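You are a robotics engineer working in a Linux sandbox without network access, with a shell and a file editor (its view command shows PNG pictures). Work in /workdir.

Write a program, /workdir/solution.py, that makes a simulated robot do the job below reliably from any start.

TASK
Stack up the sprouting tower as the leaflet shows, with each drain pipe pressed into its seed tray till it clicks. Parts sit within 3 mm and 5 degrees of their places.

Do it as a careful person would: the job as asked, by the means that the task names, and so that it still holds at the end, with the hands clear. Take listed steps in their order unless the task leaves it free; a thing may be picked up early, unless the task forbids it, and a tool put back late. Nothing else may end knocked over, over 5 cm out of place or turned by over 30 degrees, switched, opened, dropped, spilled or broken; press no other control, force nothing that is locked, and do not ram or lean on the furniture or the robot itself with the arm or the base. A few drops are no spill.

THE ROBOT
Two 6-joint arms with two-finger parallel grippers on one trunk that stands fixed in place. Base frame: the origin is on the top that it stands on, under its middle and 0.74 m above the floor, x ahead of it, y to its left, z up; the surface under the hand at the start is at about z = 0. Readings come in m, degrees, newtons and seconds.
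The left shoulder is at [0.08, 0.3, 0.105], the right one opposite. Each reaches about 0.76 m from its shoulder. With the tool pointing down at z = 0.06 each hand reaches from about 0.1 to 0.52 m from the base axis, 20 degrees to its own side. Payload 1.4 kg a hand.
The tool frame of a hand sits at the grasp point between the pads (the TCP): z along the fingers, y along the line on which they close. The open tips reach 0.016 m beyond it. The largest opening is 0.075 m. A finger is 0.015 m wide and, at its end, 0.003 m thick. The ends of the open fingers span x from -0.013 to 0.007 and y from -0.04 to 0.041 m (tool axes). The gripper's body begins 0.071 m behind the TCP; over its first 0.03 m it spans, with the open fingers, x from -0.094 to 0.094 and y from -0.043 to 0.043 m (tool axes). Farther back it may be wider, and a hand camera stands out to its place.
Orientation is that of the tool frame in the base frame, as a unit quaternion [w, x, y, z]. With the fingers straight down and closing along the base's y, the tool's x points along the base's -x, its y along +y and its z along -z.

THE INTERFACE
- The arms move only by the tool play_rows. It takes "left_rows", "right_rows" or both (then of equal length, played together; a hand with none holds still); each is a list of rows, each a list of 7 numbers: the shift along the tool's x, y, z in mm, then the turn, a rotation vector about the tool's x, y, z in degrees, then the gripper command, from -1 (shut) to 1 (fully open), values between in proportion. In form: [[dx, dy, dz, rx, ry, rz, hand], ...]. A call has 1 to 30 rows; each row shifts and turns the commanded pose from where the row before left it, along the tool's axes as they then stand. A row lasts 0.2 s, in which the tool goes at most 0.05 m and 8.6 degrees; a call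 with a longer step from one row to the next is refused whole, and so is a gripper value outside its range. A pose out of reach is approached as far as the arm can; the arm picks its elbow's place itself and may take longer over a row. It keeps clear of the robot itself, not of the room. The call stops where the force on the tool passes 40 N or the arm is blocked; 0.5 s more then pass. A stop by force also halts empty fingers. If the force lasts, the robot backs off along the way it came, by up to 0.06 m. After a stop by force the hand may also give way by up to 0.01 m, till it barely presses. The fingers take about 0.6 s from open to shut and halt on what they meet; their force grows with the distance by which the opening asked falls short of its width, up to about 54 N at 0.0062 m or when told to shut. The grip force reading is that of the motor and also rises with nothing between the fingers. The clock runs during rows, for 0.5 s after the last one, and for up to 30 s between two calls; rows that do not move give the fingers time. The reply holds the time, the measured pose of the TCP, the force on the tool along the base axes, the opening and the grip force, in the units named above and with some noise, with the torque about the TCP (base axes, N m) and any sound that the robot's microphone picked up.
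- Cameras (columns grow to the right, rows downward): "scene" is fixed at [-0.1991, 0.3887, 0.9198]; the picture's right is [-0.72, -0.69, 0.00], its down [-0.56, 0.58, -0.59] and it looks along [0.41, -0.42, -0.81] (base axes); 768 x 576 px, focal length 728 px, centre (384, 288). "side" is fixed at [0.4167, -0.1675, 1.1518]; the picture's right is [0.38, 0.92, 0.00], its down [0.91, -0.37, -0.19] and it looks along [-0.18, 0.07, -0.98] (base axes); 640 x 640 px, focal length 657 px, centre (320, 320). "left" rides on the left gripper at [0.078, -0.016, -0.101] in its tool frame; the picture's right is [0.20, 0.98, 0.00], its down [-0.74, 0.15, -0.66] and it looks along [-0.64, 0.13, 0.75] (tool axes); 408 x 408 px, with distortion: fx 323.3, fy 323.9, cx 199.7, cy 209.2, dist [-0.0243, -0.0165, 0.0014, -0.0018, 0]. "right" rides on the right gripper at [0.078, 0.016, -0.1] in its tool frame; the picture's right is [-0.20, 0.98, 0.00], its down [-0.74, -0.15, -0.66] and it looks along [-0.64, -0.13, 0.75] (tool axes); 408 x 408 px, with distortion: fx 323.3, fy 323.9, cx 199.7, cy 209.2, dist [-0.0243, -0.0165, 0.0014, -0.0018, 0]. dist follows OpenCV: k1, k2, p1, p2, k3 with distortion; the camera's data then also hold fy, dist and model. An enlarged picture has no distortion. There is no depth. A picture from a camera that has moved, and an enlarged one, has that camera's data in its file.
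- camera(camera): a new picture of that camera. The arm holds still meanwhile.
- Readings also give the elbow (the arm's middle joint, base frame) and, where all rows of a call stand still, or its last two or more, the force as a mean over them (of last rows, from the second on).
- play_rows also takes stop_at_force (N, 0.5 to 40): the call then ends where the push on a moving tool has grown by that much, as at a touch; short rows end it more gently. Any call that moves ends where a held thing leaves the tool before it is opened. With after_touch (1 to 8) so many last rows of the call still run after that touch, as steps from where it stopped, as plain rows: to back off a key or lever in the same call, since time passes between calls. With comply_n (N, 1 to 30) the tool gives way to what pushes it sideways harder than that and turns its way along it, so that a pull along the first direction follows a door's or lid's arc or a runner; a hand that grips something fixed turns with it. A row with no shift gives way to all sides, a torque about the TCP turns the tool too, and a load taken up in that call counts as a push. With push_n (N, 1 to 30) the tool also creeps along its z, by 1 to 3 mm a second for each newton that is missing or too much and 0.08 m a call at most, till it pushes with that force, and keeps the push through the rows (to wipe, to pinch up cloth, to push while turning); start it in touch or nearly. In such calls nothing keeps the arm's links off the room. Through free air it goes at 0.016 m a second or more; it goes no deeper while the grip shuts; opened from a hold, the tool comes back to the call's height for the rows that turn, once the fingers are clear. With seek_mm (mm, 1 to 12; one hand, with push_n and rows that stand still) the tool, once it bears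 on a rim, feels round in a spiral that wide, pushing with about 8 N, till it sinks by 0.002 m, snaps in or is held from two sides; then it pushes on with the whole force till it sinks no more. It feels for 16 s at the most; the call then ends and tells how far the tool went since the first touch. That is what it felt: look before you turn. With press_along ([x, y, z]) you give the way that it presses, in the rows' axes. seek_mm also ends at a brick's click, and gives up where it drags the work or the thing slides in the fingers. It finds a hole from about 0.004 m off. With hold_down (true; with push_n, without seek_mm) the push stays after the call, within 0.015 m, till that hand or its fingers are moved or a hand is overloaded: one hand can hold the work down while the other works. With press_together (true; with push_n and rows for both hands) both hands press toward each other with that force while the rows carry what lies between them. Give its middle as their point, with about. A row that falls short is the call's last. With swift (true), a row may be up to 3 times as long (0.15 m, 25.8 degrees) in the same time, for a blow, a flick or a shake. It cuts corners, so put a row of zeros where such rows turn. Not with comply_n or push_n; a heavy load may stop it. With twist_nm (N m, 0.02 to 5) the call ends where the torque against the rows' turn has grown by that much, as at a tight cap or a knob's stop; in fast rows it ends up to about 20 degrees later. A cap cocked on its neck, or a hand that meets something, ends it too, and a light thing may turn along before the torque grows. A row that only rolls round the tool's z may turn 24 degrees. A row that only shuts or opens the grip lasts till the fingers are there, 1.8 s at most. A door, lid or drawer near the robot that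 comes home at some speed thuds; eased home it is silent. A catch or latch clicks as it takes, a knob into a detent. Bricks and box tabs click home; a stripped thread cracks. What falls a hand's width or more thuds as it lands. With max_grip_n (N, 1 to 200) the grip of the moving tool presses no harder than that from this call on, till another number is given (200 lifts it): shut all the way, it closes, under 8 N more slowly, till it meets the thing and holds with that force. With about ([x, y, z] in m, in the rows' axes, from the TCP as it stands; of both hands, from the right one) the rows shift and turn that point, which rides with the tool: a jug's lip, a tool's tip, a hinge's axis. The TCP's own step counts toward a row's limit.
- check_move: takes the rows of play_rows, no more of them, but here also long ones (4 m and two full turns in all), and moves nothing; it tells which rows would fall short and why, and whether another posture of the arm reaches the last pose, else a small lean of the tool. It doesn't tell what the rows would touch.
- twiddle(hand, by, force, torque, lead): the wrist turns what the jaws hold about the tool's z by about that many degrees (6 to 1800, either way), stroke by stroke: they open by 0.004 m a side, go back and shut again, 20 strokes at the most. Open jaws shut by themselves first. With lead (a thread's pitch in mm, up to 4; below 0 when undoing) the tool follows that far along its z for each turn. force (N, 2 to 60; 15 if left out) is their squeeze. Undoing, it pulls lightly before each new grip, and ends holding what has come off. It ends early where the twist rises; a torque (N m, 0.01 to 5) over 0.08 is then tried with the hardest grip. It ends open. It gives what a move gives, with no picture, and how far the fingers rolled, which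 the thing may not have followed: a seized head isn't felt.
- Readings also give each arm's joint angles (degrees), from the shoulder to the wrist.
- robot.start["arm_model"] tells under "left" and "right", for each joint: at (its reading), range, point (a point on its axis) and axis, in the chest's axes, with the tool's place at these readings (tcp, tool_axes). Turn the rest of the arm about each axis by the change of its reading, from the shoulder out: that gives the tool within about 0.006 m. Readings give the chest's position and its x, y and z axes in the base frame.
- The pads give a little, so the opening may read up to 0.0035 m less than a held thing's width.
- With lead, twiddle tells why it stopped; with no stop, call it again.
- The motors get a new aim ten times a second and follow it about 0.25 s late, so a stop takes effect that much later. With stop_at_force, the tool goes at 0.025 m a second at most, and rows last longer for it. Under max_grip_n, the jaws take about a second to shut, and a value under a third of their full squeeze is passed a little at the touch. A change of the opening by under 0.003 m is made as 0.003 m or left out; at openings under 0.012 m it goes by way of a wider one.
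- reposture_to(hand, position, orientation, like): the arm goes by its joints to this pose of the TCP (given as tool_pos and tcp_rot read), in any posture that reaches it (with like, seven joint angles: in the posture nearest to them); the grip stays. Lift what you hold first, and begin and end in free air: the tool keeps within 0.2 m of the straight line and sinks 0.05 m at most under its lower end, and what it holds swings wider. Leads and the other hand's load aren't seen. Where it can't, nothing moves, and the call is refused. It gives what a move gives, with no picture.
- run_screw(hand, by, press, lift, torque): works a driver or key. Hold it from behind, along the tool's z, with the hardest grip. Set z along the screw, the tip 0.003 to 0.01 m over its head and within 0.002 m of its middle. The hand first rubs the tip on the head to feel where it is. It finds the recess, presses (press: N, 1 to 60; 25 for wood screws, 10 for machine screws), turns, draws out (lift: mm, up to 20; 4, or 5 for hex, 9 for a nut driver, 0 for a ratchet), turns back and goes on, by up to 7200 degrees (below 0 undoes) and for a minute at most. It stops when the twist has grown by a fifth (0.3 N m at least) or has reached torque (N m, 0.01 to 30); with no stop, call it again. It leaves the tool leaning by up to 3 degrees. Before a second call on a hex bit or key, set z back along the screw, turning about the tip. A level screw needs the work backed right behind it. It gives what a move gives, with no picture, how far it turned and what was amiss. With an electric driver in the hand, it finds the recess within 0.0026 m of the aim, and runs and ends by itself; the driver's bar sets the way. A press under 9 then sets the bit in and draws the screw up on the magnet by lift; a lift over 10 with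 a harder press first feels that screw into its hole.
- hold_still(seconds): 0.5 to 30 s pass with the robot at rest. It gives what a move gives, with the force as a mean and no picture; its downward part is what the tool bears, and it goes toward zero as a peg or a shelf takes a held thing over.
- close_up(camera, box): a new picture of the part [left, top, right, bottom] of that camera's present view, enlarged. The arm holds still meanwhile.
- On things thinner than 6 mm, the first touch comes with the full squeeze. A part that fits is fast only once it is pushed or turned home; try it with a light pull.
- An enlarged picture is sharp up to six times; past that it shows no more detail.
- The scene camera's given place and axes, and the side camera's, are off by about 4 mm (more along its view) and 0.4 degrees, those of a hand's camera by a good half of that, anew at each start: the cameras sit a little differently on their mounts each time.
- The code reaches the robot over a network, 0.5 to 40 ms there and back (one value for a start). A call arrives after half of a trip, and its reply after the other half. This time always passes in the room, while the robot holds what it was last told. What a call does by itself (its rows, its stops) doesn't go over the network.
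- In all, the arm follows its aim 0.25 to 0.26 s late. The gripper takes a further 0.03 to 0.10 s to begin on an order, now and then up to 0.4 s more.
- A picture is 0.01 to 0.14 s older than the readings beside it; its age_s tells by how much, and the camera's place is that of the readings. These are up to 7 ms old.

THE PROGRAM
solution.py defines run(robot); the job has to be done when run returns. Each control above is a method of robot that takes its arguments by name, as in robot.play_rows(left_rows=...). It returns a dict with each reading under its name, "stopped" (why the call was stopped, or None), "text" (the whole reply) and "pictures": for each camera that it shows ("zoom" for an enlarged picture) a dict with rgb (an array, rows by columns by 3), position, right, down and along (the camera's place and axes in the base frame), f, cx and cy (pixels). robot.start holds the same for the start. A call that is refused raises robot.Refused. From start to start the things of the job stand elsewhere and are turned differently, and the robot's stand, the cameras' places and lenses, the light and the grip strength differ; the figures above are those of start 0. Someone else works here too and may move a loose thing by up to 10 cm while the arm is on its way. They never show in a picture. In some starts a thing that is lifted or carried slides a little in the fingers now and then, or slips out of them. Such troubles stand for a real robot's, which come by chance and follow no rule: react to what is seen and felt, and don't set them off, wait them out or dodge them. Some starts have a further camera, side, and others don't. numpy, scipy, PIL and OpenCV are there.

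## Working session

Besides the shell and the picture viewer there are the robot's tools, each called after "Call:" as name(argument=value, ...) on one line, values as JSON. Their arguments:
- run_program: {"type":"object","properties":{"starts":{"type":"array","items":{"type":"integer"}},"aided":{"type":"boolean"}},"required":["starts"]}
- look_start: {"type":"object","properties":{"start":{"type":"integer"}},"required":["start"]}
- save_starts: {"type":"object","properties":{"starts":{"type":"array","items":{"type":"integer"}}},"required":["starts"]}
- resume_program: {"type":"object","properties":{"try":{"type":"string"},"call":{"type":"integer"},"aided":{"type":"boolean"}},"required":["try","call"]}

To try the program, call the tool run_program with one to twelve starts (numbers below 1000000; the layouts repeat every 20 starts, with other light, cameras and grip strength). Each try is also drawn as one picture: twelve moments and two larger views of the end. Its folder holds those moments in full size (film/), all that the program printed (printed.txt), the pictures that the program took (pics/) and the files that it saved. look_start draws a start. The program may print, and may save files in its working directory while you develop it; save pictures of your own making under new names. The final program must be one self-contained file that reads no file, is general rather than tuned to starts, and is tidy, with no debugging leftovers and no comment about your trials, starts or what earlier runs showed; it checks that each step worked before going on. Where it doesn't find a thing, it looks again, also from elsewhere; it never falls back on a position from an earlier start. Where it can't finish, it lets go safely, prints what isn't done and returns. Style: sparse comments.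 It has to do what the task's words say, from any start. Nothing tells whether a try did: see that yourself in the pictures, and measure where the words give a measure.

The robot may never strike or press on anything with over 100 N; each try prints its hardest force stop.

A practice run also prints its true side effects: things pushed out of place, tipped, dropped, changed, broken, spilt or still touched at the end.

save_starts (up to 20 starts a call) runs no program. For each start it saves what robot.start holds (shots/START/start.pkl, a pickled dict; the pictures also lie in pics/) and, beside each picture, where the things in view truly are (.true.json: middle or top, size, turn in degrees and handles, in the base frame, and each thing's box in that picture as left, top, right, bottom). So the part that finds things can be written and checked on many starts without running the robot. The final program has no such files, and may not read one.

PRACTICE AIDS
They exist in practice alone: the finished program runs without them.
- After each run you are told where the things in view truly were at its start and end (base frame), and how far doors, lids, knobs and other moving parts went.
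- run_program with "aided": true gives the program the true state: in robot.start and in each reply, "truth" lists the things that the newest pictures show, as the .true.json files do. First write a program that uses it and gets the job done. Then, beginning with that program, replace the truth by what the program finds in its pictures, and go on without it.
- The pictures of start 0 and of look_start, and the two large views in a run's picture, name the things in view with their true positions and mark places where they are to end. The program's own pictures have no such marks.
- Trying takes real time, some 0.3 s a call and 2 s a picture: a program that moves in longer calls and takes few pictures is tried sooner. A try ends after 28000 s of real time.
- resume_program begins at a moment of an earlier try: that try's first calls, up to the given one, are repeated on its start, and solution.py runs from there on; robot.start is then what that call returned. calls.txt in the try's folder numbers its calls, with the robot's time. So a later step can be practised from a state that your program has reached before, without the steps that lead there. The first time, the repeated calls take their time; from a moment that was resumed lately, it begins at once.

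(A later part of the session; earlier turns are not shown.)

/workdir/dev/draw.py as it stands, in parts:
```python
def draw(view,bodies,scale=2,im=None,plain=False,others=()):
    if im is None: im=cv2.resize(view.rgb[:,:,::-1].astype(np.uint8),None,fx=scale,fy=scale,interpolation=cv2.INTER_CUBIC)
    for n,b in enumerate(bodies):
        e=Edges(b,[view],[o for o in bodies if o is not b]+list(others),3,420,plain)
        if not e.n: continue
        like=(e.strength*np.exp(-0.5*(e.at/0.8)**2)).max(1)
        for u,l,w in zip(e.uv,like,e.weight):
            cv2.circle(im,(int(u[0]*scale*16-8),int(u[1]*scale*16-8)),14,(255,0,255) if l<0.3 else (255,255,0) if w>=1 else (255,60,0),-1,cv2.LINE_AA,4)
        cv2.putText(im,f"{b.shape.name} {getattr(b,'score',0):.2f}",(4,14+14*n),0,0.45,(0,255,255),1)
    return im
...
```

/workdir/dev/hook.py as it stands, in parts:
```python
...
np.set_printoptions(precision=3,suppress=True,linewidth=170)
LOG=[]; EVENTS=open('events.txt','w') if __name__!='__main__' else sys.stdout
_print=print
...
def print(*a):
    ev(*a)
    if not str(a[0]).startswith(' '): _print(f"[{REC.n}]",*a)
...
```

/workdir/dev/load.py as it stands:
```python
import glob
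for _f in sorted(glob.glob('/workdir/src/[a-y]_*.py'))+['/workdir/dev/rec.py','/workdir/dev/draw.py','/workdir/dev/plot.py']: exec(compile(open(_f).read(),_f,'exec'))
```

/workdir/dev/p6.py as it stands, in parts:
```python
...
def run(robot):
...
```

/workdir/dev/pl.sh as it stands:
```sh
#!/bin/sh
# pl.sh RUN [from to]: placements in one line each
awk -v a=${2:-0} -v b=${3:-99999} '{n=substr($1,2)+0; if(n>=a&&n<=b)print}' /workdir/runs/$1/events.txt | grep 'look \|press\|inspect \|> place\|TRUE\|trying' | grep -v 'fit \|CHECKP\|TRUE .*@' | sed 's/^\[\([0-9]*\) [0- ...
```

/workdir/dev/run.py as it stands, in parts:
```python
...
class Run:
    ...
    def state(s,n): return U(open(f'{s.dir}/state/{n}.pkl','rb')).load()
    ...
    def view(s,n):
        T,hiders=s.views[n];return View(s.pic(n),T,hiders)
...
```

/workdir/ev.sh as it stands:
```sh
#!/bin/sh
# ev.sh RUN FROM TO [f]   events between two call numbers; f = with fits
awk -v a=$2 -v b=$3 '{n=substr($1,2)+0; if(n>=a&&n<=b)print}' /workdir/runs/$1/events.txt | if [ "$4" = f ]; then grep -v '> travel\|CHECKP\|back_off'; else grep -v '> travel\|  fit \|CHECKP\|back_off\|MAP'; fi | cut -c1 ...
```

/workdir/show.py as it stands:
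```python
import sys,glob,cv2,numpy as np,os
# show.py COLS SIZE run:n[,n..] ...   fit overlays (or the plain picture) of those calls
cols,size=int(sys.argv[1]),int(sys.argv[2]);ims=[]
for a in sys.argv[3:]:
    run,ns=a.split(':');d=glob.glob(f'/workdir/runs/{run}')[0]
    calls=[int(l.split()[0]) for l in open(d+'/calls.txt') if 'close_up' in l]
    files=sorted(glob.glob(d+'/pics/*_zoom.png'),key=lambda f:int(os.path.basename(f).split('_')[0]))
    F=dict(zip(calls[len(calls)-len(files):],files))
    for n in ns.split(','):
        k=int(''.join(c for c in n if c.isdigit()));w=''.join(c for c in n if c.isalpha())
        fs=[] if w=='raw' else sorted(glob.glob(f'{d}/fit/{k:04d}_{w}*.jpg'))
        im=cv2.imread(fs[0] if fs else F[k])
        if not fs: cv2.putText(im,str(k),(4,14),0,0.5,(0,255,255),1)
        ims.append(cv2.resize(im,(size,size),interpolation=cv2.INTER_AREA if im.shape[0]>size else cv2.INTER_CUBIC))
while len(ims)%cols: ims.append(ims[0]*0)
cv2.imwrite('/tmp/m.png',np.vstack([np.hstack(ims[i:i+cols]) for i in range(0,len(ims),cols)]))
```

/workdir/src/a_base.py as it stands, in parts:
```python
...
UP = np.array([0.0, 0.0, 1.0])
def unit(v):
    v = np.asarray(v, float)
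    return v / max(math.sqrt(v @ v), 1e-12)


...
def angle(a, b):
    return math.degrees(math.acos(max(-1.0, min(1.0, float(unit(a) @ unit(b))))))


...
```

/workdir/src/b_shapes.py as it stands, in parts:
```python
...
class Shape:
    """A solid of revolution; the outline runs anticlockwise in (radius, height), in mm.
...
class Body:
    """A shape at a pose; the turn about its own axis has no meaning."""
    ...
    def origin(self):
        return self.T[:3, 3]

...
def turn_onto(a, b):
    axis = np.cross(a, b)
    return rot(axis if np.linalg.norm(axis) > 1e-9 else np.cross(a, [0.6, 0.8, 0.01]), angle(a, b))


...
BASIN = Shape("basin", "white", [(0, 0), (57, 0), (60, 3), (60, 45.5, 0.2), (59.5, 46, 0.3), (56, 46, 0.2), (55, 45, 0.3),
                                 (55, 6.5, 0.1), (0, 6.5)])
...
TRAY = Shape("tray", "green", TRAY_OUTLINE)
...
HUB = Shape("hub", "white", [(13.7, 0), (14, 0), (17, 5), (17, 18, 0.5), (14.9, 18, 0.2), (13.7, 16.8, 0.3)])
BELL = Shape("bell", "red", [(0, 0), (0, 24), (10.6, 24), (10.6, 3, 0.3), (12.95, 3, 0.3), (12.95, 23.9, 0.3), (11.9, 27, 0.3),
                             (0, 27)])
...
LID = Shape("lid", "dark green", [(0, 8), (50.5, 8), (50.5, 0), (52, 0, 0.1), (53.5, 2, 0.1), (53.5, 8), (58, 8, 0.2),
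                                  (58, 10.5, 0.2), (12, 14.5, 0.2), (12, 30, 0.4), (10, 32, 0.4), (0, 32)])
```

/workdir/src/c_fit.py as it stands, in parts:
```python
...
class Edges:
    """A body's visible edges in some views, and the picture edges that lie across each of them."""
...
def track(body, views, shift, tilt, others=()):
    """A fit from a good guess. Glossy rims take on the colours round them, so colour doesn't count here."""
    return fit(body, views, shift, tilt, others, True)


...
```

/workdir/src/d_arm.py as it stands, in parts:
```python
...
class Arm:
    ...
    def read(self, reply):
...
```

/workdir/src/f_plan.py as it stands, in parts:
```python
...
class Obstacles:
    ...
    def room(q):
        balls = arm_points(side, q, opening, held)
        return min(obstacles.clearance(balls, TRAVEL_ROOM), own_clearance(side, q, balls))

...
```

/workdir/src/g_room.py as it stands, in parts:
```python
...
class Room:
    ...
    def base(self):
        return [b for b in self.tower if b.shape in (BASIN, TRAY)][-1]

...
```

View /tmp/m.png

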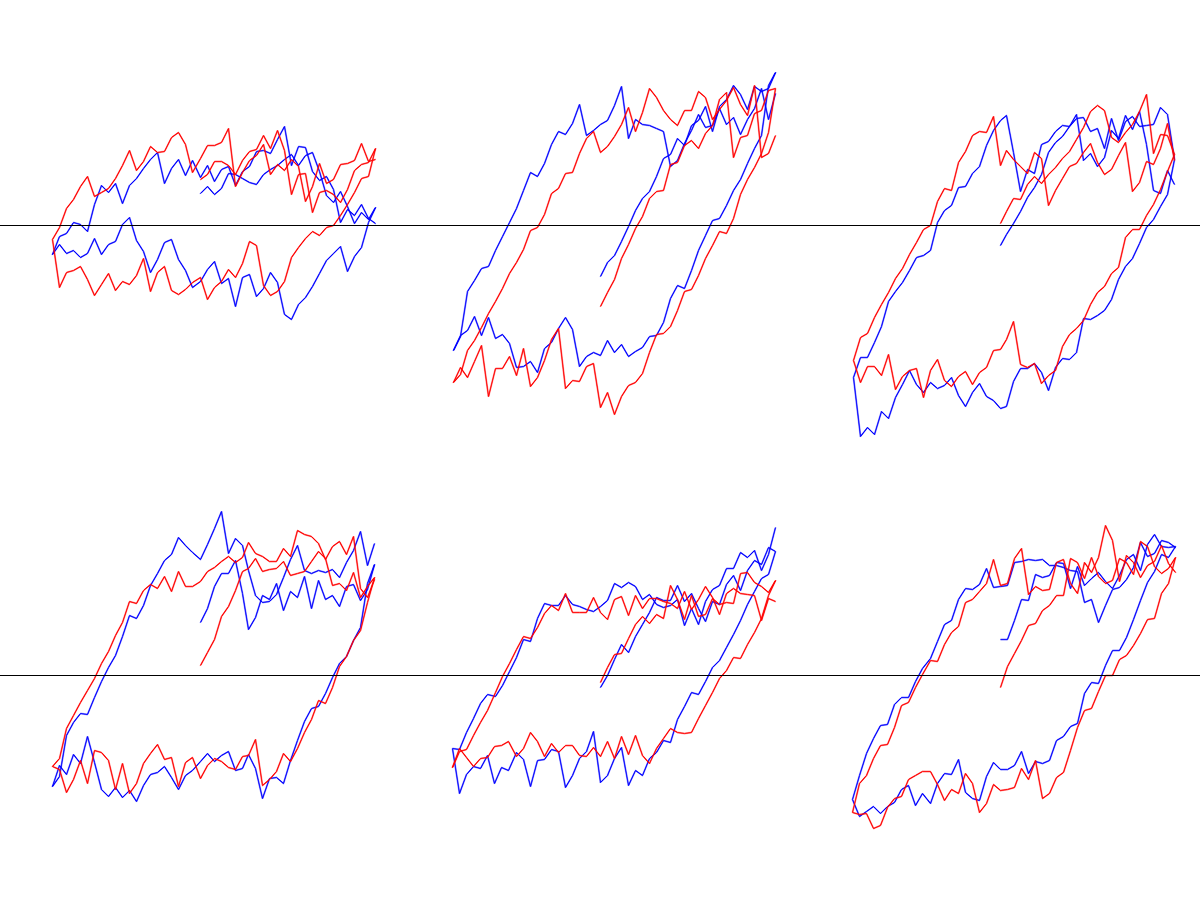

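```bash
cd /workdir && cat > dev/t44.py <<'E'
exec(open('/workdir/dev/run.py').read())
np.set_printoptions(precision=2,suppress=True,linewidth=170)
SEAT={'tray':(62,102,142),'lid':(174,),'pipe':(59,99,139),'mesh':(59,99,139),'bell':(64,104,144)}
def truths(R):
    ev=[]
    for l in open(R.dir+'/events.txt'):
        if 'TRUE' in l:
            for m in re.finditer(r'(\w+)\((-?\d+),(-?\d+),(\d+)/',l): ev.append((int(l[1:].split()[0]),m[1],np.array([float(m[k]) for k in (2,3,4)])))
    return ev
rows={}
for name in sys.argv[1:]:
  for d in sorted(glob.glob(f'/workdir/runs/{name}')):
    R=Run(os.path.basename(d));E=truths(R);F=R.fits
    states=sorted(int(os.path.basename(f)[:-4]) for f in glob.glob(d+'/state/*.pkl'))
    for i,f in enumerate(F):
        if f['caller']=='watch' and f['out'].shape in (TRAY,BASIN) and i and F[i-1]['caller']=='watch' and F[i-1]['plain'] and len(F[i-1]['others'])==1 and F[i-1]['others'][0].shape is f['out'].shape and F[i-1]['n']==f['n'] and f['others'][0].origin[2]>f['out'].origin[2]: seen,base=F[i-1]['out'],f['out']
        elif f['caller']=='sight_seat' and f['out'].shape is TRAY and np.ndim(f['shift'])==0 and f['shift']==0.0012: seen,base=f['others'][0],f['out']
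        else: continue
        n=f['n'][-1];job=R.state(max(s for s in states if s<=n));tier=sum(b.shape is TRAY for b in job.room.tower)
        bz=(23,62,102,142)[tier]
        tb=[v for k,nm,v in E if k<=n and nm=='tray' and v[2]==bz][-1] if tier else np.array([0,0,23.])
        th=[v for k,nm,v in E if k<=n and nm==seen.shape.name and v[2]>bz+(30 if seen.shape in (TRAY,LID) else -4) and k>max(s for s in states if s<=n)]
        if not th or seen.score<0.45 or base.score<0.45: continue
        M=turn_onto(base.axis,UP);dv=M@(seen.middle-base.middle)*1e3;err=dv-(th[-1]-tb)
        if np.linalg.norm(err)>6 or dv[2]>(62 if seen.shape in (TRAY,LID) else 42): continue
        ray=M@(base.middle-R.views[n][0][:3,3]);h=unit(ray*[1,1,0])
        rows.setdefault((seen.shape.name,base.shape.name),{}).setdefault((d[-2:],tier),[]).append([err@h,err@np.cross(UP,h),err[2],90-angle(-ray,UP)])
for k,G in rows.items():
    M=np.array([np.mean(v,0) for v in G.values()]);print(k,len(M),'away/left/up/rise mean',M.mean(0),'sd between',M.std(0),'within',np.mean([np.std(v,0) for v in G.values()],0))
    if len(sys.argv)>9 or k[0] in ('tray','lid'): print('    ',*[f'{g[0]}.{g[1]}{np.mean(v,0)[:3].round(1)}' for g,v in G.items()])
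E
python3 dev/t44.py '014_*'
```

```text
('tray', 'basin') 4 away/left/up/rise mean [ 0.    0.16 -0.38 28.39] sd between [0.2  0.24 0.1  5.55] within [0.39 0.16 0.4  0.12]
     20.0[ 0.1  0.3 -0.5] 21.0[-0.   0.  -0.3] 24.0[-0.3 -0.2 -0.4] 26.0[ 0.2  0.5 -0.3]
('pipe', 'tray') 12 away/left/up/rise mean [-0.49 -0.07  0.4  46.05] sd between [0.3  0.28 0.2  3.08] within [0.33 0.28 0.24 1.82]
('mesh', 'tray') 12 away/left/up/rise mean [ 0.38 -0.16 -0.1  48.06] sd between [0.23 0.22 0.2  3.74] within [0.39 0.31 0.47 3.41]
('bell', 'tray') 12 away/left/up/rise mean [-0.98 -0.18 -1.29 42.7 ] sd between [0.25 0.26 0.12 4.64] within [0.44 0.32 0.32 2.24]
('tray', 'tray') 8 away/left/up/rise mean [ 0.11  0.21  0.21 35.17] sd between [0.7  0.36 0.98 5.03] within [0.76 0.38 0.73 0.82]
     20.1[ 0.7  0.4 -0.1] 20.2[ 0.8  0.3 -0.4] 21.1[-1.2 -0.5  2.2] 21.2[ 0.9  0.6 -1. ] 24.1[-0.4  0.   1.3] 24.2[ 0.1 -0.2 -0.5] 26.1[-0.4  0.4  0.1] 26.2[0.4 0.6 0.2]
('lid', 'tray') 4 away/left/up/rise mean [ 0.22  0.11 -0.3  29.77] sd between [0.59 0.37 0.18 3.54] within [0.18 0.21 0.42 0.07]
     20.3[ 0.2 -0.   0. ] 21.3[-0.7  0.4 -0.4] 24.3[ 0.5 -0.4 -0.4] 26.3[ 0.9  0.5 -0.4]
```

```bash
cd /workdir && W=1500 dev/pl.sh 014_start20 526 700 | sed 's/[0-9]* TRUE bell([^)]*);//g' | cut -c1-900; ./ev.sh 014_start20 649 653 f; ls runs/014_start20/fit | grep -E '^06(47|50|53)'; python3 show.py 3 520 014_start20:647bell,647hub,653bell,653raw,653hub,652tray
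```

```text
526 TRUE tray(-1,2,102/0) mesh(-1,1,100/0) pipe(-1,2,99/0);0.9 0.3 0.2;528 TRUE mesh(-1,1,99/0);530 inspect mesh 0.92 0.7 -0.8 0.4;
554 right [ 0.257 -0.131 0.126];4.7 60.4 1.9;3.4 33.2 0.4;1.6 22.1 0.9;1.8 24.4 0.4;1.1 24.3 0.2;0.7 24.8 0.3;1.2 15.8 0.1;0.6 15.6 0.2;0.6 14.6 1.1;1.5 23.6 0.3;0.5 24.5 0.5;1.7 16.3 0.1;0.6 15.6 0.6;605 TRUE bell(1,3,119/2) mesh(0,2,99/0);606 TRUE tray(0,2,102/0);607 TRUE pipe(0,2,99/0);0.7 14.5 1.5;608 TRUE bell(1,3,129/0) mesh(0,3,99/0) pipe(-1,2,99/0);0.3 24.6 0.0;1.7 17.5 0.5;0.3 16.1 0.1;617 TRUE bell(2,4,120/1) mesh(1,3,99/0) pipe(0,2,99/0);1.0 14.8 1.3;619 the bell did not go down to its seat; trying again;
622 right [ 0.258 -0.131 0.126];2.0 61.5 1.0;3.6 33.1 1.6;3.1 26.6 0.5;1.2 24.4 0.7;1.7 24.7 1.0;0.7 25.0 0.5;0.4 16.5 0.2;0.7 14.5 1.5;1.3 25.7 0.2;0.5 24.8 0.3;1.2 16.3 0.2;0.4 16.0 0.4;1.2 15.1 1.3;0.9 24.2 0.3;0.2 25.7 0.5;0.9 15.1 0.1;0.5 15.2 0.3;0.5 6.4 0.2;688 TRUE bell(1,2,104/0) mesh(1,2,99/0);691 inspect bell 0.78 0.9 -0.5 0.2;

[650 676s]      fit check_load bell 0.80 n120 d0.27 moved [-0.1 -0.   0. ] 0.1
[650 676s]      fit sight_seat tray 0.66 n266 d0.18 moved [ 0.6 -0.2  0. ] 0.2
[650 676s]      fit sight_seat tray 0.65 n274 d0.18 moved [ 0. -0. -0.] 0.0
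[650 676s]      fit sight_seat hub 0.58 n215 d0.29 moved [1.1 0.4 0.3] 0.1
[650 676s]    look 0.4 16.5 0.2
[651 679s]     TRUE bell(2,4,119/1)
[653 679s]      fit check_load bell 0.82 n120 d0.26 moved [-0. -0.  0.] 0.1
[653 679s]      fit sight_seat tray 0.62 n262 d0.18 moved [-0.7  0.9 -0.2] 0.1
[653 679s]      fit sight_seat tray 0.63 n269 d0.18 moved [-0.  0.  0.] 0.0
[653 679s]      fit sight_seat hub 0.58 n203 d0.29 moved [1.  0.7 0.4] 0.1
[653 679s]    look 0.7 14.5 1.5
0647_bell.jpg
0647_hub.jpg
0647_tray.jpg
0650_bell.jpg
0650_hub.jpg
0650_tray.jpg
0653_bell.jpg
0653_hub.jpg
0653_tray.jpg
```

View /tmp/m.png

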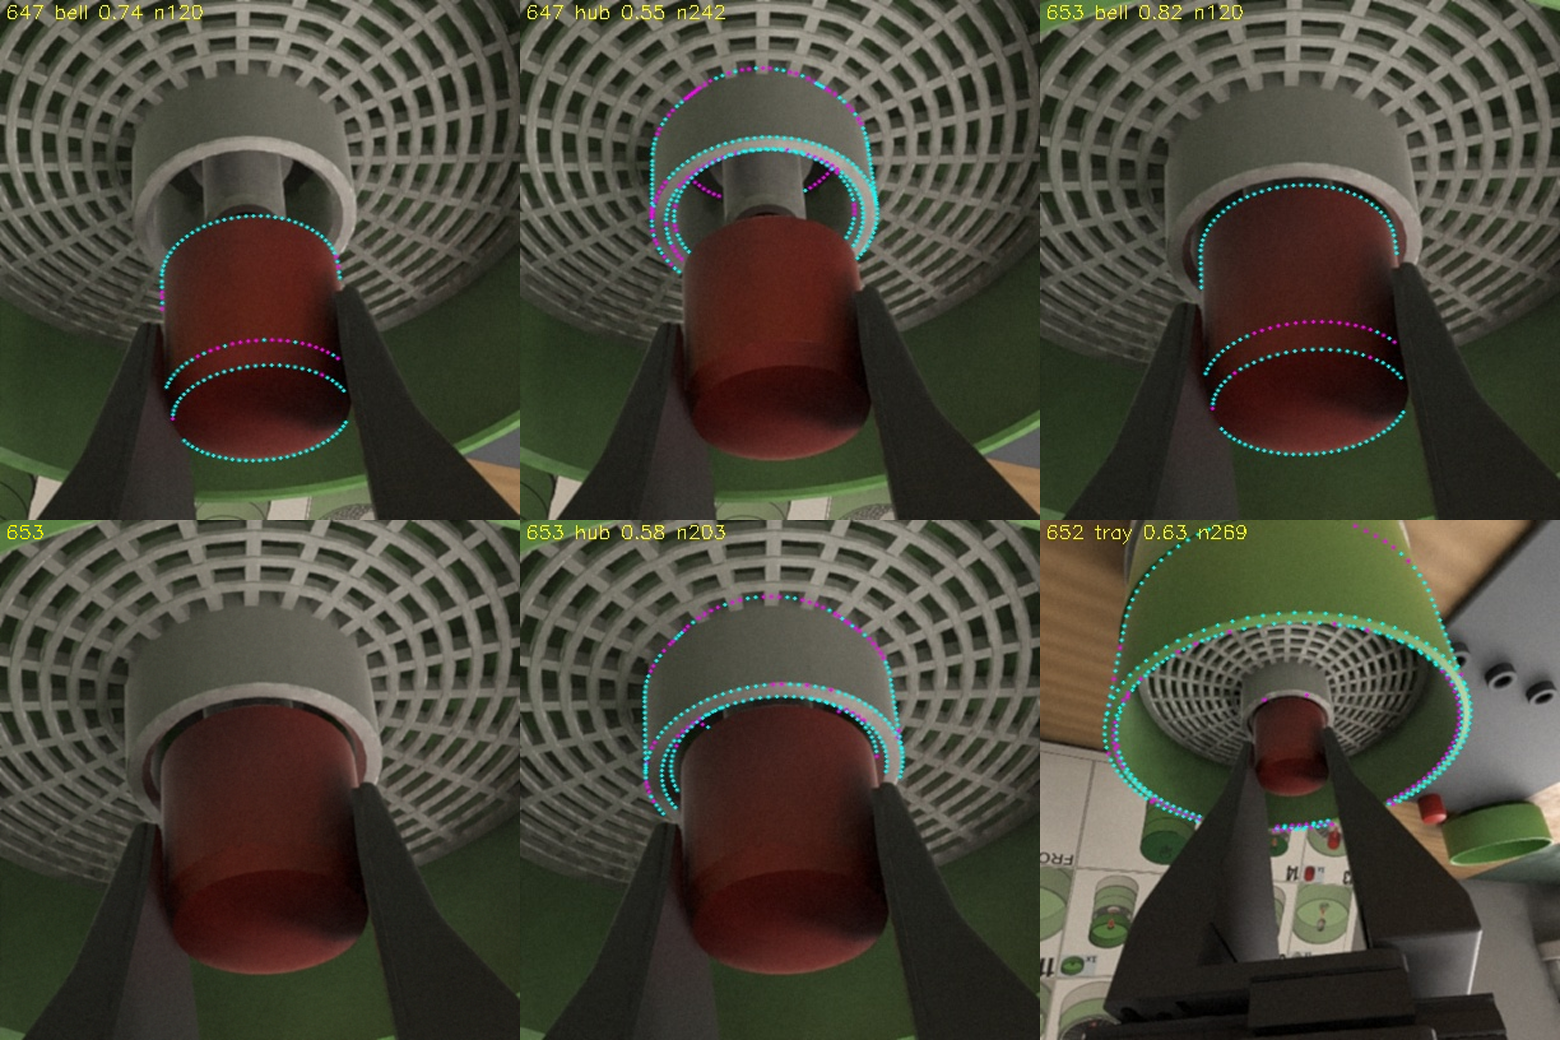

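```bash
cd /workdir && grep -n 'sight \|close_in\|hand_over\|> place' runs/014_start21/events.txt | grep -v CHECK | grep -A4 'bell@.*/[89][0-9],' | cut -c1-130 | head -20; ls runs/014_start21/fit | grep bell | tr '\n' ' ' | sed 's/_bell.jpg//g'
```

```text
1113:[844 942s] > sight left bell@[0.2   0.083 0.013]/90,170
1114:[846 942s]      fit sight bell 0.62 n178 d0.38 moved [-6.5  1.   1. ] 3.7
1115:[846 942s]      fit sight bell 0.71 n178 d0.34 moved [-0.  0.  0.] 0.1
1116:[846 942s]      fit sight bell 0.71 n178 d0.34 moved [-0.  0.  0.] 0.1
1117:[846 942s] < sight bell@[0.197 0.085 0.014]/87,172 cpu 0.6
1118:[847 944s] > close_in left bell@[0.197 0.085 0.014]/87,172
1119:[849 946s]      fit close_in bell 0.78 n176 d0.22 moved [ 2.6  0.8 -0.1] 0.6
1120:[852 949s]      fit close_in bell 0.79 n177 d0.20 moved [ 0.9 -0.   0.5] 0.3
1121:[859 954s]      fit close_in bell 0.79 n178 d0.18 moved [ 0.5  0.8 -0.4] 0.2
1125:[862 958s] > hand_over left
0036 0037 0038 0203 0206 0209 0211 0214 0217 0220 0223 0226 0231 0235 0238 0241 0244 0245 0550 0599 0602 0605 0609 0613 0616 0619 0622 0625 0628 0631 0637 0640 0641 0846 0849 0852 0859 0862 0864 0869 0872 0875 0877 0881 0885 0888 0891 0894 0897 0903 0906 0909 0916 0919 0922 0925 0932 0936 0939 0942 0949 0956 0961 0968 0971 0977 0980 0983 0990 0994 0997 1004 1007 1010 1015 1018 1021 1028 1035 1038 1041 1044 1050 1053 1059 1062 1065 1069 1072 1075 1080 1083 1086 1093 1096 1097 
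```

```bash
cd /workdir && python3 show.py 3 500 014_start21:859raw,859bell,877raw,877bell,862raw,903raw && python3 - <<'E'
import cv2,numpy as np
im=cv2.imread('/tmp/m.png');cv2.imwrite('/tmp/m.png',(255*(im/255)**0.65).astype(np.uint8))
E
```

```text
(no output)
```

View /tmp/m.png

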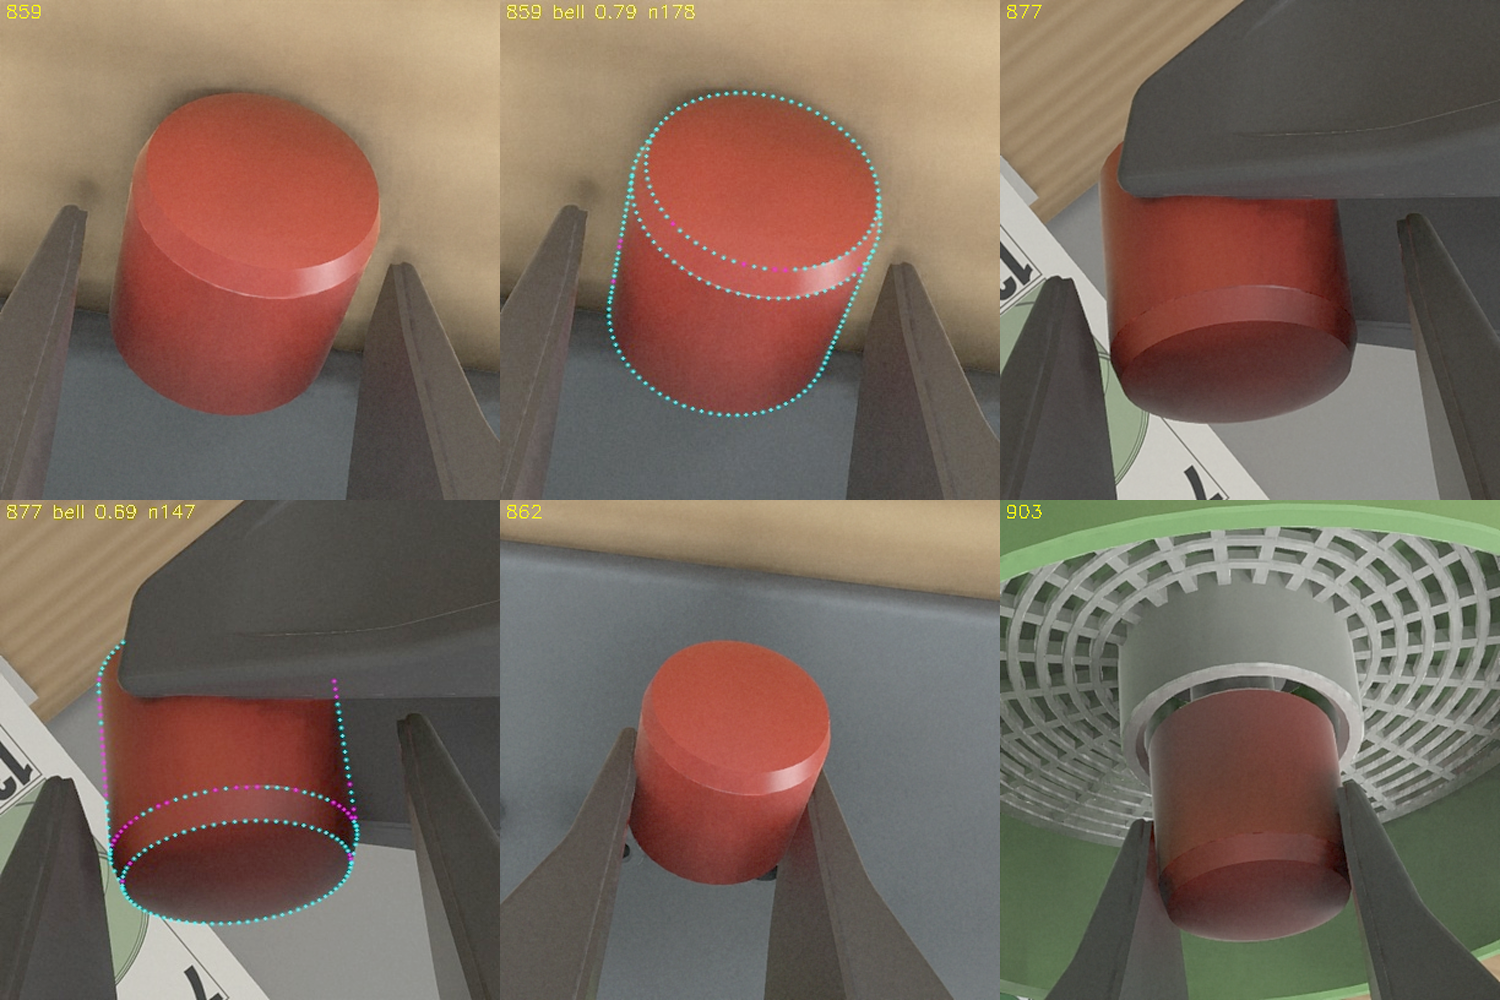

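```bash
cd /workdir && cat > dev/t45.py <<'E'
src=open('/workdir/dev/t44.py').read();exec(src[:src.index('rows={}')])
C=[]
for d in sorted(glob.glob(f'/workdir/runs/014*')):
    R=Run(os.path.basename(d));E=truths(R);F=R.fits
    states=sorted(int(os.path.basename(f)[:-4]) for f in glob.glob(d+'/state/*.pkl'));seen_n={}
    for i,f in enumerate(F):
        n=f['n'][-1]
        if f['caller']=='sight_seat' and f['out'].shape is HUB: base,hub,bell,kind=f['others'][0],f['out'],f['others'][1],'held'
        elif f['caller']=='inspect' and f['out'].shape is BELL: base,hub,bell,kind=f['others'][0],None,f['out'],'seated'
        else: continue
        s0=max(s for s in states if s<=n);job=R.state(s0);tier=sum(b.shape is TRAY for b in job.room.tower);bz=(23,62,102,142)[tier]
        g=lambda nm,ok:[v for k,m,v in E if k<=n and m==nm and ok(v[2])][-1]
        tb,tm,th=g('tray',lambda z:z==bz),g('mesh',lambda z:z==bz-3),g('bell',lambda z:z>bz)
        if th[2]-bz>32: continue
        C.append(dict(run=d[-2:],tier=tier,kind=kind,base=base,hub=hub,bell=bell,tb=tb,tm=tm,th=th,view=R.view(n),n=n))
def comp(c,v):
    M=turn_onto(c['base'].axis,UP);h=unit(M@(c['base'].middle-c['view'].eye)*[1,1,0]);return M,np.array([h,np.cross(UP,h),UP])
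def report(name,f,kind):
    G={}
    for c in C:
        if c['kind']==kind: G.setdefault((c['run'],c['tier']),[]).append(f(c,*comp(c,0)))
    M=np.array([np.mean(v,0) for v in G.values()]);print(name,kind,len(M),M.mean(0),'sd',M.std(0))
if __name__=='__main__':
  report('hub-tray',lambda c,M,A:A@(M@(c['hub'].middle-c['base'].middle)*1e3-(c['tm']-c['tb'])),'held')
  report('bell-hub',lambda c,M,A:A@(M@(c['bell'].middle-c['hub'].middle)*1e3-(c['th']-c['tm'])),'held')
  report('bell tilt',lambda c,M,A:np.degrees(A@M@c['bell'].axis),'held')
  report('bell-tray',lambda c,M,A:A@(M@(c['bell'].middle-c['base'].middle)*1e3-(c['th']-c['tb']-[0,0,.5])),'seated')
  report('bell tilt',lambda c,M,A:np.degrees(A@M@c['bell'].axis),'seated')
  for r,lo,ch,rt in ((12.95,3,23.9,11.9),(12.95,2.5,23.9,11.9),(12.95,2,23.9,11.9),(12.95,3.5,23.9,11.9),(12.95,3,23.5,11.9),(12.95,3,24.3,11.9),(12.95,3,23.9,12.05),(12.95,3,23.9,11.75),(12.95,1,23.9,11.9),(12.95,0.01,23.9,11.9)):
    S=Shape('bell','red',[(0,0),(0,24),(10.6,24),(10.6,lo,0.3),(r,lo,0.3),(r,ch,0.3),(rt,27,0.3),(0,27)]);out=[]
    for c in C[::3]:
        if c['kind']!='held': continue
        b=track(track(Body(S,c['bell'].T),[c['view']],0.002,4,[c['base']]),[c['view']],0.001,2,[c['base']]);M,A=comp(c,0)
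        out.append([b.score,*A@(M@(b.middle-c['base'].middle)*1e3-(c['th']-c['tb'])),np.degrees(A@M@b.axis)[0]])
    print(r,lo,ch,rt,np.round(np.mean(out,0),3).tolist())
E
python3 dev/t45.py
```

```text
hub-tray held 12 [-0.3  -0.26  0.18] sd [0.24 0.29 0.07]
bell-hub held 12 [-0.79  0.05 -1.4 ] sd [0.29 0.12 0.11]
bell tilt held 12 [ 0.02  0.08 57.29] sd [0.12 0.12 0.  ]
bell-tray seated 12 [-0.85 -0.13 -0.53] sd [0.59 0.28 0.15]
bell tilt seated 12 [-0.41  0.08 57.29] sd [0.21 0.07 0.  ]
12.95 3 23.9 11.9 [0.701, -0.898, -0.092, -1.247, -0.09]
12.95 2.5 23.9 11.9 [0.683, -0.085, -0.077, -1.688, -0.385]
12.95 2 23.9 11.9 [0.672, 0.857, -0.042, -2.18, -0.512]
12.95 3.5 23.9 11.9 [0.658, -1.734, -0.088, -0.8, 0.451]
12.95 3 23.5 11.9 [0.695, -0.818, -0.092, -1.288, 0.15]
12.95 3 24.3 11.9 [0.684, -0.797, -0.102, -1.303, -0.032]
12.95 3 23.9 12.05 [0.679, -0.621, -0.102, -1.485, 0.332]
12.95 3 23.9 11.75 [0.708, -1.231, -0.087, -0.982, -0.453]
12.95 1 23.9 11.9 [0.609, 1.225, -0.074, -2.221, 1.656]
12.95 0.01 23.9 11.9 [0.556, 0.335, -0.111, -1.548, 0.368]
```

```bash
cd /workdir && W=1100 dev/pl.sh 014_start21 262 330;  W=900 dev/pl.sh 014_start24 270 330; ./ev.sh 014_start21 270 285 f | grep -v TRUE | cut -c1-120
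```

```text
276 right [ 0.24 -0.084 0.128];277 TRUE tray(1,6,133/2);283 TRUE tray(1,5,132/2);8.4 35.4 3.0;284 TRUE tray(-3,-3,118/2);1.7 21.2 0.2;287 TRUE tray(-1,-1,107/1) mesh(-1,0,59/0) bell(-1,0,64/0);3.3 10.1 0.6;290 TRUE tray(-1,-2,108/1) mesh(-2,-1,59/0) tray(-1,0,62/0) bell(-1,-1,63/0) pipe(-1,0,59/0);291 TRUE tray(-2,-4,110/2) bell(-1,-1,64/0);292 TRUE tray(-1,-3,108/1) mesh(-2,-2,59/0) tray(-1,-1,62/0) bell(-1,-2,64/0) pipe(-1,-1,59/0);294 TRUE tray(-2,-4,109/1);0.9 10.7 0.4;297 TRUE tray(-2,-3,105/3);1.6 6.2 1.3;300 TRUE tray(-3,-3,110/2);1.4 11.3 0.0;303 TRUE tray(-3,-4,110/2);0.7 11.5 0.2;1.7 5.9 1.4;309 TRUE tray(-3,-4,110/1);0.7 11.4 0.3;312 TRUE tray(-1,-3,104/2);2.0 5.1 0.5;314 the tray did not go down to its seat; trying again;315 TRUE tray(-5,-7,159/1);
317 right [ 0.235 -0.088 0.124];318 TRUE tray(-5,-7,160/1);320 TRUE tray(-2,0,128/3);322 TRUE tray(-3,0,128/3);323 TRUE tray(-3,0,127/3);2.1 27.9 5.3;327 TRUE tray(-2,-3,120/2);1.3 20.9 0.4;330 TRUE tray(-1,-3,111/2);


278 right [ 0.342 -0.185 0.123];279 TRUE tray(5,-2,139/3);281 TRUE tray(5,-2,138/3);3.6 35.8 3.5;286 TRUE tray(0,-4,126/0);5.1 24.2 0.1;289 TRUE tray(1,-3,110/1);4.2 8.3 1.5;292 TRUE tray(0,-2,114/1);293 TRUE tray(-1,-1,108/2);294 TRUE tray(-1,0,115/1);295 TRUE tray(1,1,111/1);296 TRUE tray(1,2,113/1);298 TRUE tray(1,2,114/1);1.8 10.9 1.1;299 TRUE tray(1,-1,115/0);300 TRUE tray(1,0,115/0);0.2 13.5 0.3;303 TRUE tray(5,-1,110/1);4.2 8.2 0.8;306 TRUE tray(0,-3,109/1);2.8 7.5 1.0;309 TRUE tray(1,-2,112/0);310 TRUE tray(1,0,114/1);312 TRUE tray(1,-1,114/0);313 TRUE tray(1,-1,113/0);0.5 12.2 0.2;316 TRUE tray(4,2,107/1) mesh(3,0,61/2) tray(2,1,64/2) bell(2,1,66/2) pipe(2,1,61/2);3.9 5.7 0.5;319 TRUE tray(-2,-3,111/1) mesh(2,0,59/0) tray(0,0,62/0) bell(1,0,64/0) pipe(0,0,59/0);3.5 10.7 0.8;322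 TRUE tray(-1,-2,112/1);323 TRUE tray(1,-1,113/1);0.4 12.4 0.4;326 TRUE tray(5,0,109/1) mesh(2,-1,60/1)

[273 277s]      fit close_in tray 0.69 n181 d0.32 moved [-0.3  0.4 -0.4] 0.0
[276 281s]      fit check_load tray 0.71 n149 d0.35 moved [ 0.1 -1.2 -1.2] 0.3
[276 281s] > place right [ 0.24  -0.084  0.128]
[277 286s] > post left right
[281 298s]      fit check_load tray 0.70 n152 d0.35 moved [ 0.2  0.3 -0.4] 0.1
[282 298s]      fit refind tray 0.61 n380 moved [ 5.7  4.7 -1.6] 4.0
[282 298s]      fit refind tray 0.64 n188 moved [-0.8 -5.3 -5.1] 1.4
[283 298s]      fit watch tray 0.61 n314 d0.53 moved [-0.2  0.1  0.2] 0.3
[283 298s]      fit watch tray 0.67 n314 d0.44 moved [0.1 0.2 0.1] 0.0
[283 298s]      fit watch tray 0.60 n188 d0.72 moved [0.1 0.4 0.3] 0.3
[283 298s]    look 8.4 35.4 3.0
[285 300s]      fit check_load tray 0.65 n152 d0.37 moved [-0.1 -0.1  0. ] 0.1
```

```bash
cd /workdir && python3 - <<'E'
import cv2,numpy as np,glob
ims=[]
for run,n in (('014_start21',286),('014_start21',296),('014_start24',302),('014_start20',774)):
    fs=[f for k in (n,n+1,n-1) for f in glob.glob(f'/workdir/runs/{run}/fit/{k:04d}_*.jpg')];print(fs)
E
grep -n "^\[29[3-7] " runs/014_start21/events.txt | cut -c1-110;  python3 dev/t34.py 014_start24 right 286 316
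```

```text
['/workdir/runs/014_start21/fit/0286_tray.jpg', '/workdir/runs/014_start21/fit/0285_tray.jpg']
['/workdir/runs/014_start21/fit/0296_tray.jpg', '/workdir/runs/014_start21/fit/0295_tray.jpg']
['/workdir/runs/014_start24/fit/0302_tray.jpg', '/workdir/runs/014_start24/fit/0301_tray.jpg']
['/workdir/runs/014_start20/fit/0774_tray.jpg', '/workdir/runs/014_start20/fit/0773_tray.jpg']
345:[294 305s]     TRUE tray(-2,-4,109/1)
346:[295 305s]      fit check_load tray 0.64 n152 d0.35 moved [ 0.2  0.1 -0.1] 0.0
347:[296 305s]      fit watch tray 0.65 n315 d0.53 moved [-0.  -0.  -1.3] 0.1
348:[296 305s]      fit watch tray 0.71 n315 d0.45 moved [0.  0.1 0.1] 0.0
349:[296 305s]      fit watch tray 0.54 n159 d0.22 moved [-0.5 -0.1  0.8] 0.1
350:[296 305s]    look 0.9 10.7 0.4
351:[297 308s]     TRUE tray(-2,-3,105/3)
286  5 dq  2.90 -2.60  4.30 -2.90 -4.70 -0.30 | lead  0.95 -0.71  0.35 -1.47 -0.96 -0.83 | dp  -6.5  -0.7  -8.9 [4.6, 1.5, 3.1]
289  6 dq  0.40  1.60  2.00 -2.10 -0.40 -0.30 | lead  0.60  0.63  0.60 -1.47 -0.54 -0.61 | dp   1.1   2.0 -15.9 [0.8, -1.3, 3.4]
292  2 dq -0.10 -0.80 -0.10  0.00  0.80  0.10 | lead  0.16 -1.11 -0.64 -0.96  0.69 -0.02 | dp  -0.8   1.0   3.8 [1.9, 0.6, -2.8]
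293  1 dq -0.20  1.30  0.10 -0.10  0.40  0.00 | lead  0.26  0.75 -0.84 -1.25  0.72  0.08 | dp   0.9   0.9  -6.4 [-2.6, -0.4, -0.8]
294  2 dq  0.00 -1.40 -0.10  0.00  0.30  0.00 | lead  0.06 -0.79 -0.64 -1.59  0.71  0.08 | dp  -1.1   0.1   6.9 [0.8, 2.2, -0.7]
295  1 dq  0.00  1.20  0.10 -0.40  0.00 -0.20 | lead  0.06  0.73 -0.84 -1.49 -0.12 -0.79 | dp   2.0   1.1  -5.2 [-3.2, -1.0, -1.4]
296  1 dq  0.00 -0.50 -0.10  0.00 -0.10 -0.10 | lead  0.06 -1.20 -0.64 -0.22 -0.02 -0.75 | dp  -0.2   0.0   3.1 [2.4, 1.0, -2.9]
299  1 dq  0.00 -0.40  0.00  0.10 -0.60  0.70 | lead  0.06 -1.08 -0.74 -0.32 -0.63  0.56 | dp   0.8  -2.3   2.5 [1.7, 1.8, -2.5]
300  1 dq  0.00  0.00  0.00 -0.10  0.40  0.00 | lead  0.06 -0.00 -0.74 -0.12  0.71 -0.04 | dp  -0.6   0.9  -0.5 [-1.0, 0.0, -1.5]
303 12 dq -0.50 -0.50  2.10 -2.60 -0.20 -0.40 | lead  0.10 -0.99  1.11 -1.90 -0.70 -0.66 | dp   2.6  -2.0  -5.7 [4.4, 3.1, 4.2]
306  5 dq  0.40  0.60 -1.10  2.30 -0.10 -0.10 | lead  0.59  0.59 -1.80  0.80 -0.81 -0.54 | dp  -4.5   0.2  -0.6 [-3.4, -3.1, -5.1]
309  1 dq  0.00 -0.60  0.00 -0.30  0.10  0.00 | lead  0.10 -1.12 -0.80 -1.70  1.09 -0.04 | dp   0.9   0.6   3.7 [2.0, 1.3, -2.2]
310  1 dq  0.00 -0.10  0.00 -0.10  0.50 -0.50 | lead  0.10  0.09 -0.80 -0.23  0.81 -0.77 | dp  -0.6   1.8   0.6 [-1.1, -0.6, -3.1]
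311  1 dq -0.20 -0.10  0.00  0.00 -0.20  0.10 | lead  0.30  0.09 -0.80 -0.33 -0.75  0.79 | dp   0.6  -1.7   0.1 [-1.0, -0.4, -1.9]
312  2 dq  0.60  0.10  0.00  0.00 -0.70  0.00 | lead  0.71 -0.11 -0.80 -0.33 -0.91  0.00 | dp  -0.1   1.3   0.4 [0.0, -1.5, -1.4]
313  1 dq -0.10  0.00  0.00  0.00  0.20  0.50 | lead  0.26 -0.01 -0.80 -0.33  0.97  0.60 | dp   0.1  -0.1   0.1 [-0.8, 1.1, -1.3]
316 11 dq -0.30  0.60  1.30 -2.30  0.60 -0.20 | lead -0.17  0.66  1.01 -1.66  0.58 -0.62 | dp   3.3   1.3  -7.7 [-0.9, -0.3, 6.3]
```

```bash
cd /workdir && cat > dev/ov.py <<'E'
# ov.py COLS SIZE run:n,n ...   all final fits of a picture, drawn on it
exec(open('/workdir/dev/run.py').read())
def draw(view,fits,size):
    k=size/view.size[0];im=cv2.resize((255*(view.rgb[:,:,::-1]/255)**0.8).astype(np.uint8),None,fx=k,fy=k,interpolation=cv2.INTER_CUBIC)
    for i,(b,others) in enumerate(fits):
        e=Edges(b,[view],others,3,300,True)
        if e.n:
            like=(e.strength*np.exp(-0.5*(e.at/0.8)**2)).max(1)
            for u,l in zip(e.uv*k,like): cv2.circle(im,(int(u[0]*16-8),int(u[1]*16-8)),16,(255,0,255) if l<0.3 else ((255,255,0),(0,255,255),(255,128,0))[i%3],-1,cv2.LINE_AA,4)
        cv2.putText(im,f"{b.shape.name} {getattr(b,'score',0):.2f}",(4,14+16*i),0,0.5,(0,0,255),1)
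    return im
def montage(ims,cols):
    h=max(i.shape[0] for i in ims);ims=[np.pad(i,((0,h-i.shape[0]),(0,0),(0,0))) for i in ims]
    while len(ims)%cols: ims.append(ims[0]*0)
    cv2.imwrite('/tmp/m.png',np.vstack([np.hstack(ims[i:i+cols]) for i in range(0,len(ims),cols)]))
if __name__=='__main__':
    ims=[]
    for a in sys.argv[3:]:
        run,ns=a.split(':');R=Run(run)
        for n in map(int,ns.split(',')):
            last=[]
            for f in R.fits:
                if n in f['n']: last=[(b,o) for b,o in last if b.shape is not f['out'].shape or np.linalg.norm(b.middle-f['out'].middle)>0.02]+[(f['out'],f['others'])]
            ims.append(draw(R.view(n),last,int(sys.argv[2])));cv2.putText(ims[-1],str(n),(int(sys.argv[2])-50,14),0,0.5,(0,0,255),1)
    montage(ims,int(sys.argv[1]))
E
python3 dev/ov.py 2 700 014_start21:283,296 014_start24:302 014_start20:774
```

```text
(no output)
```

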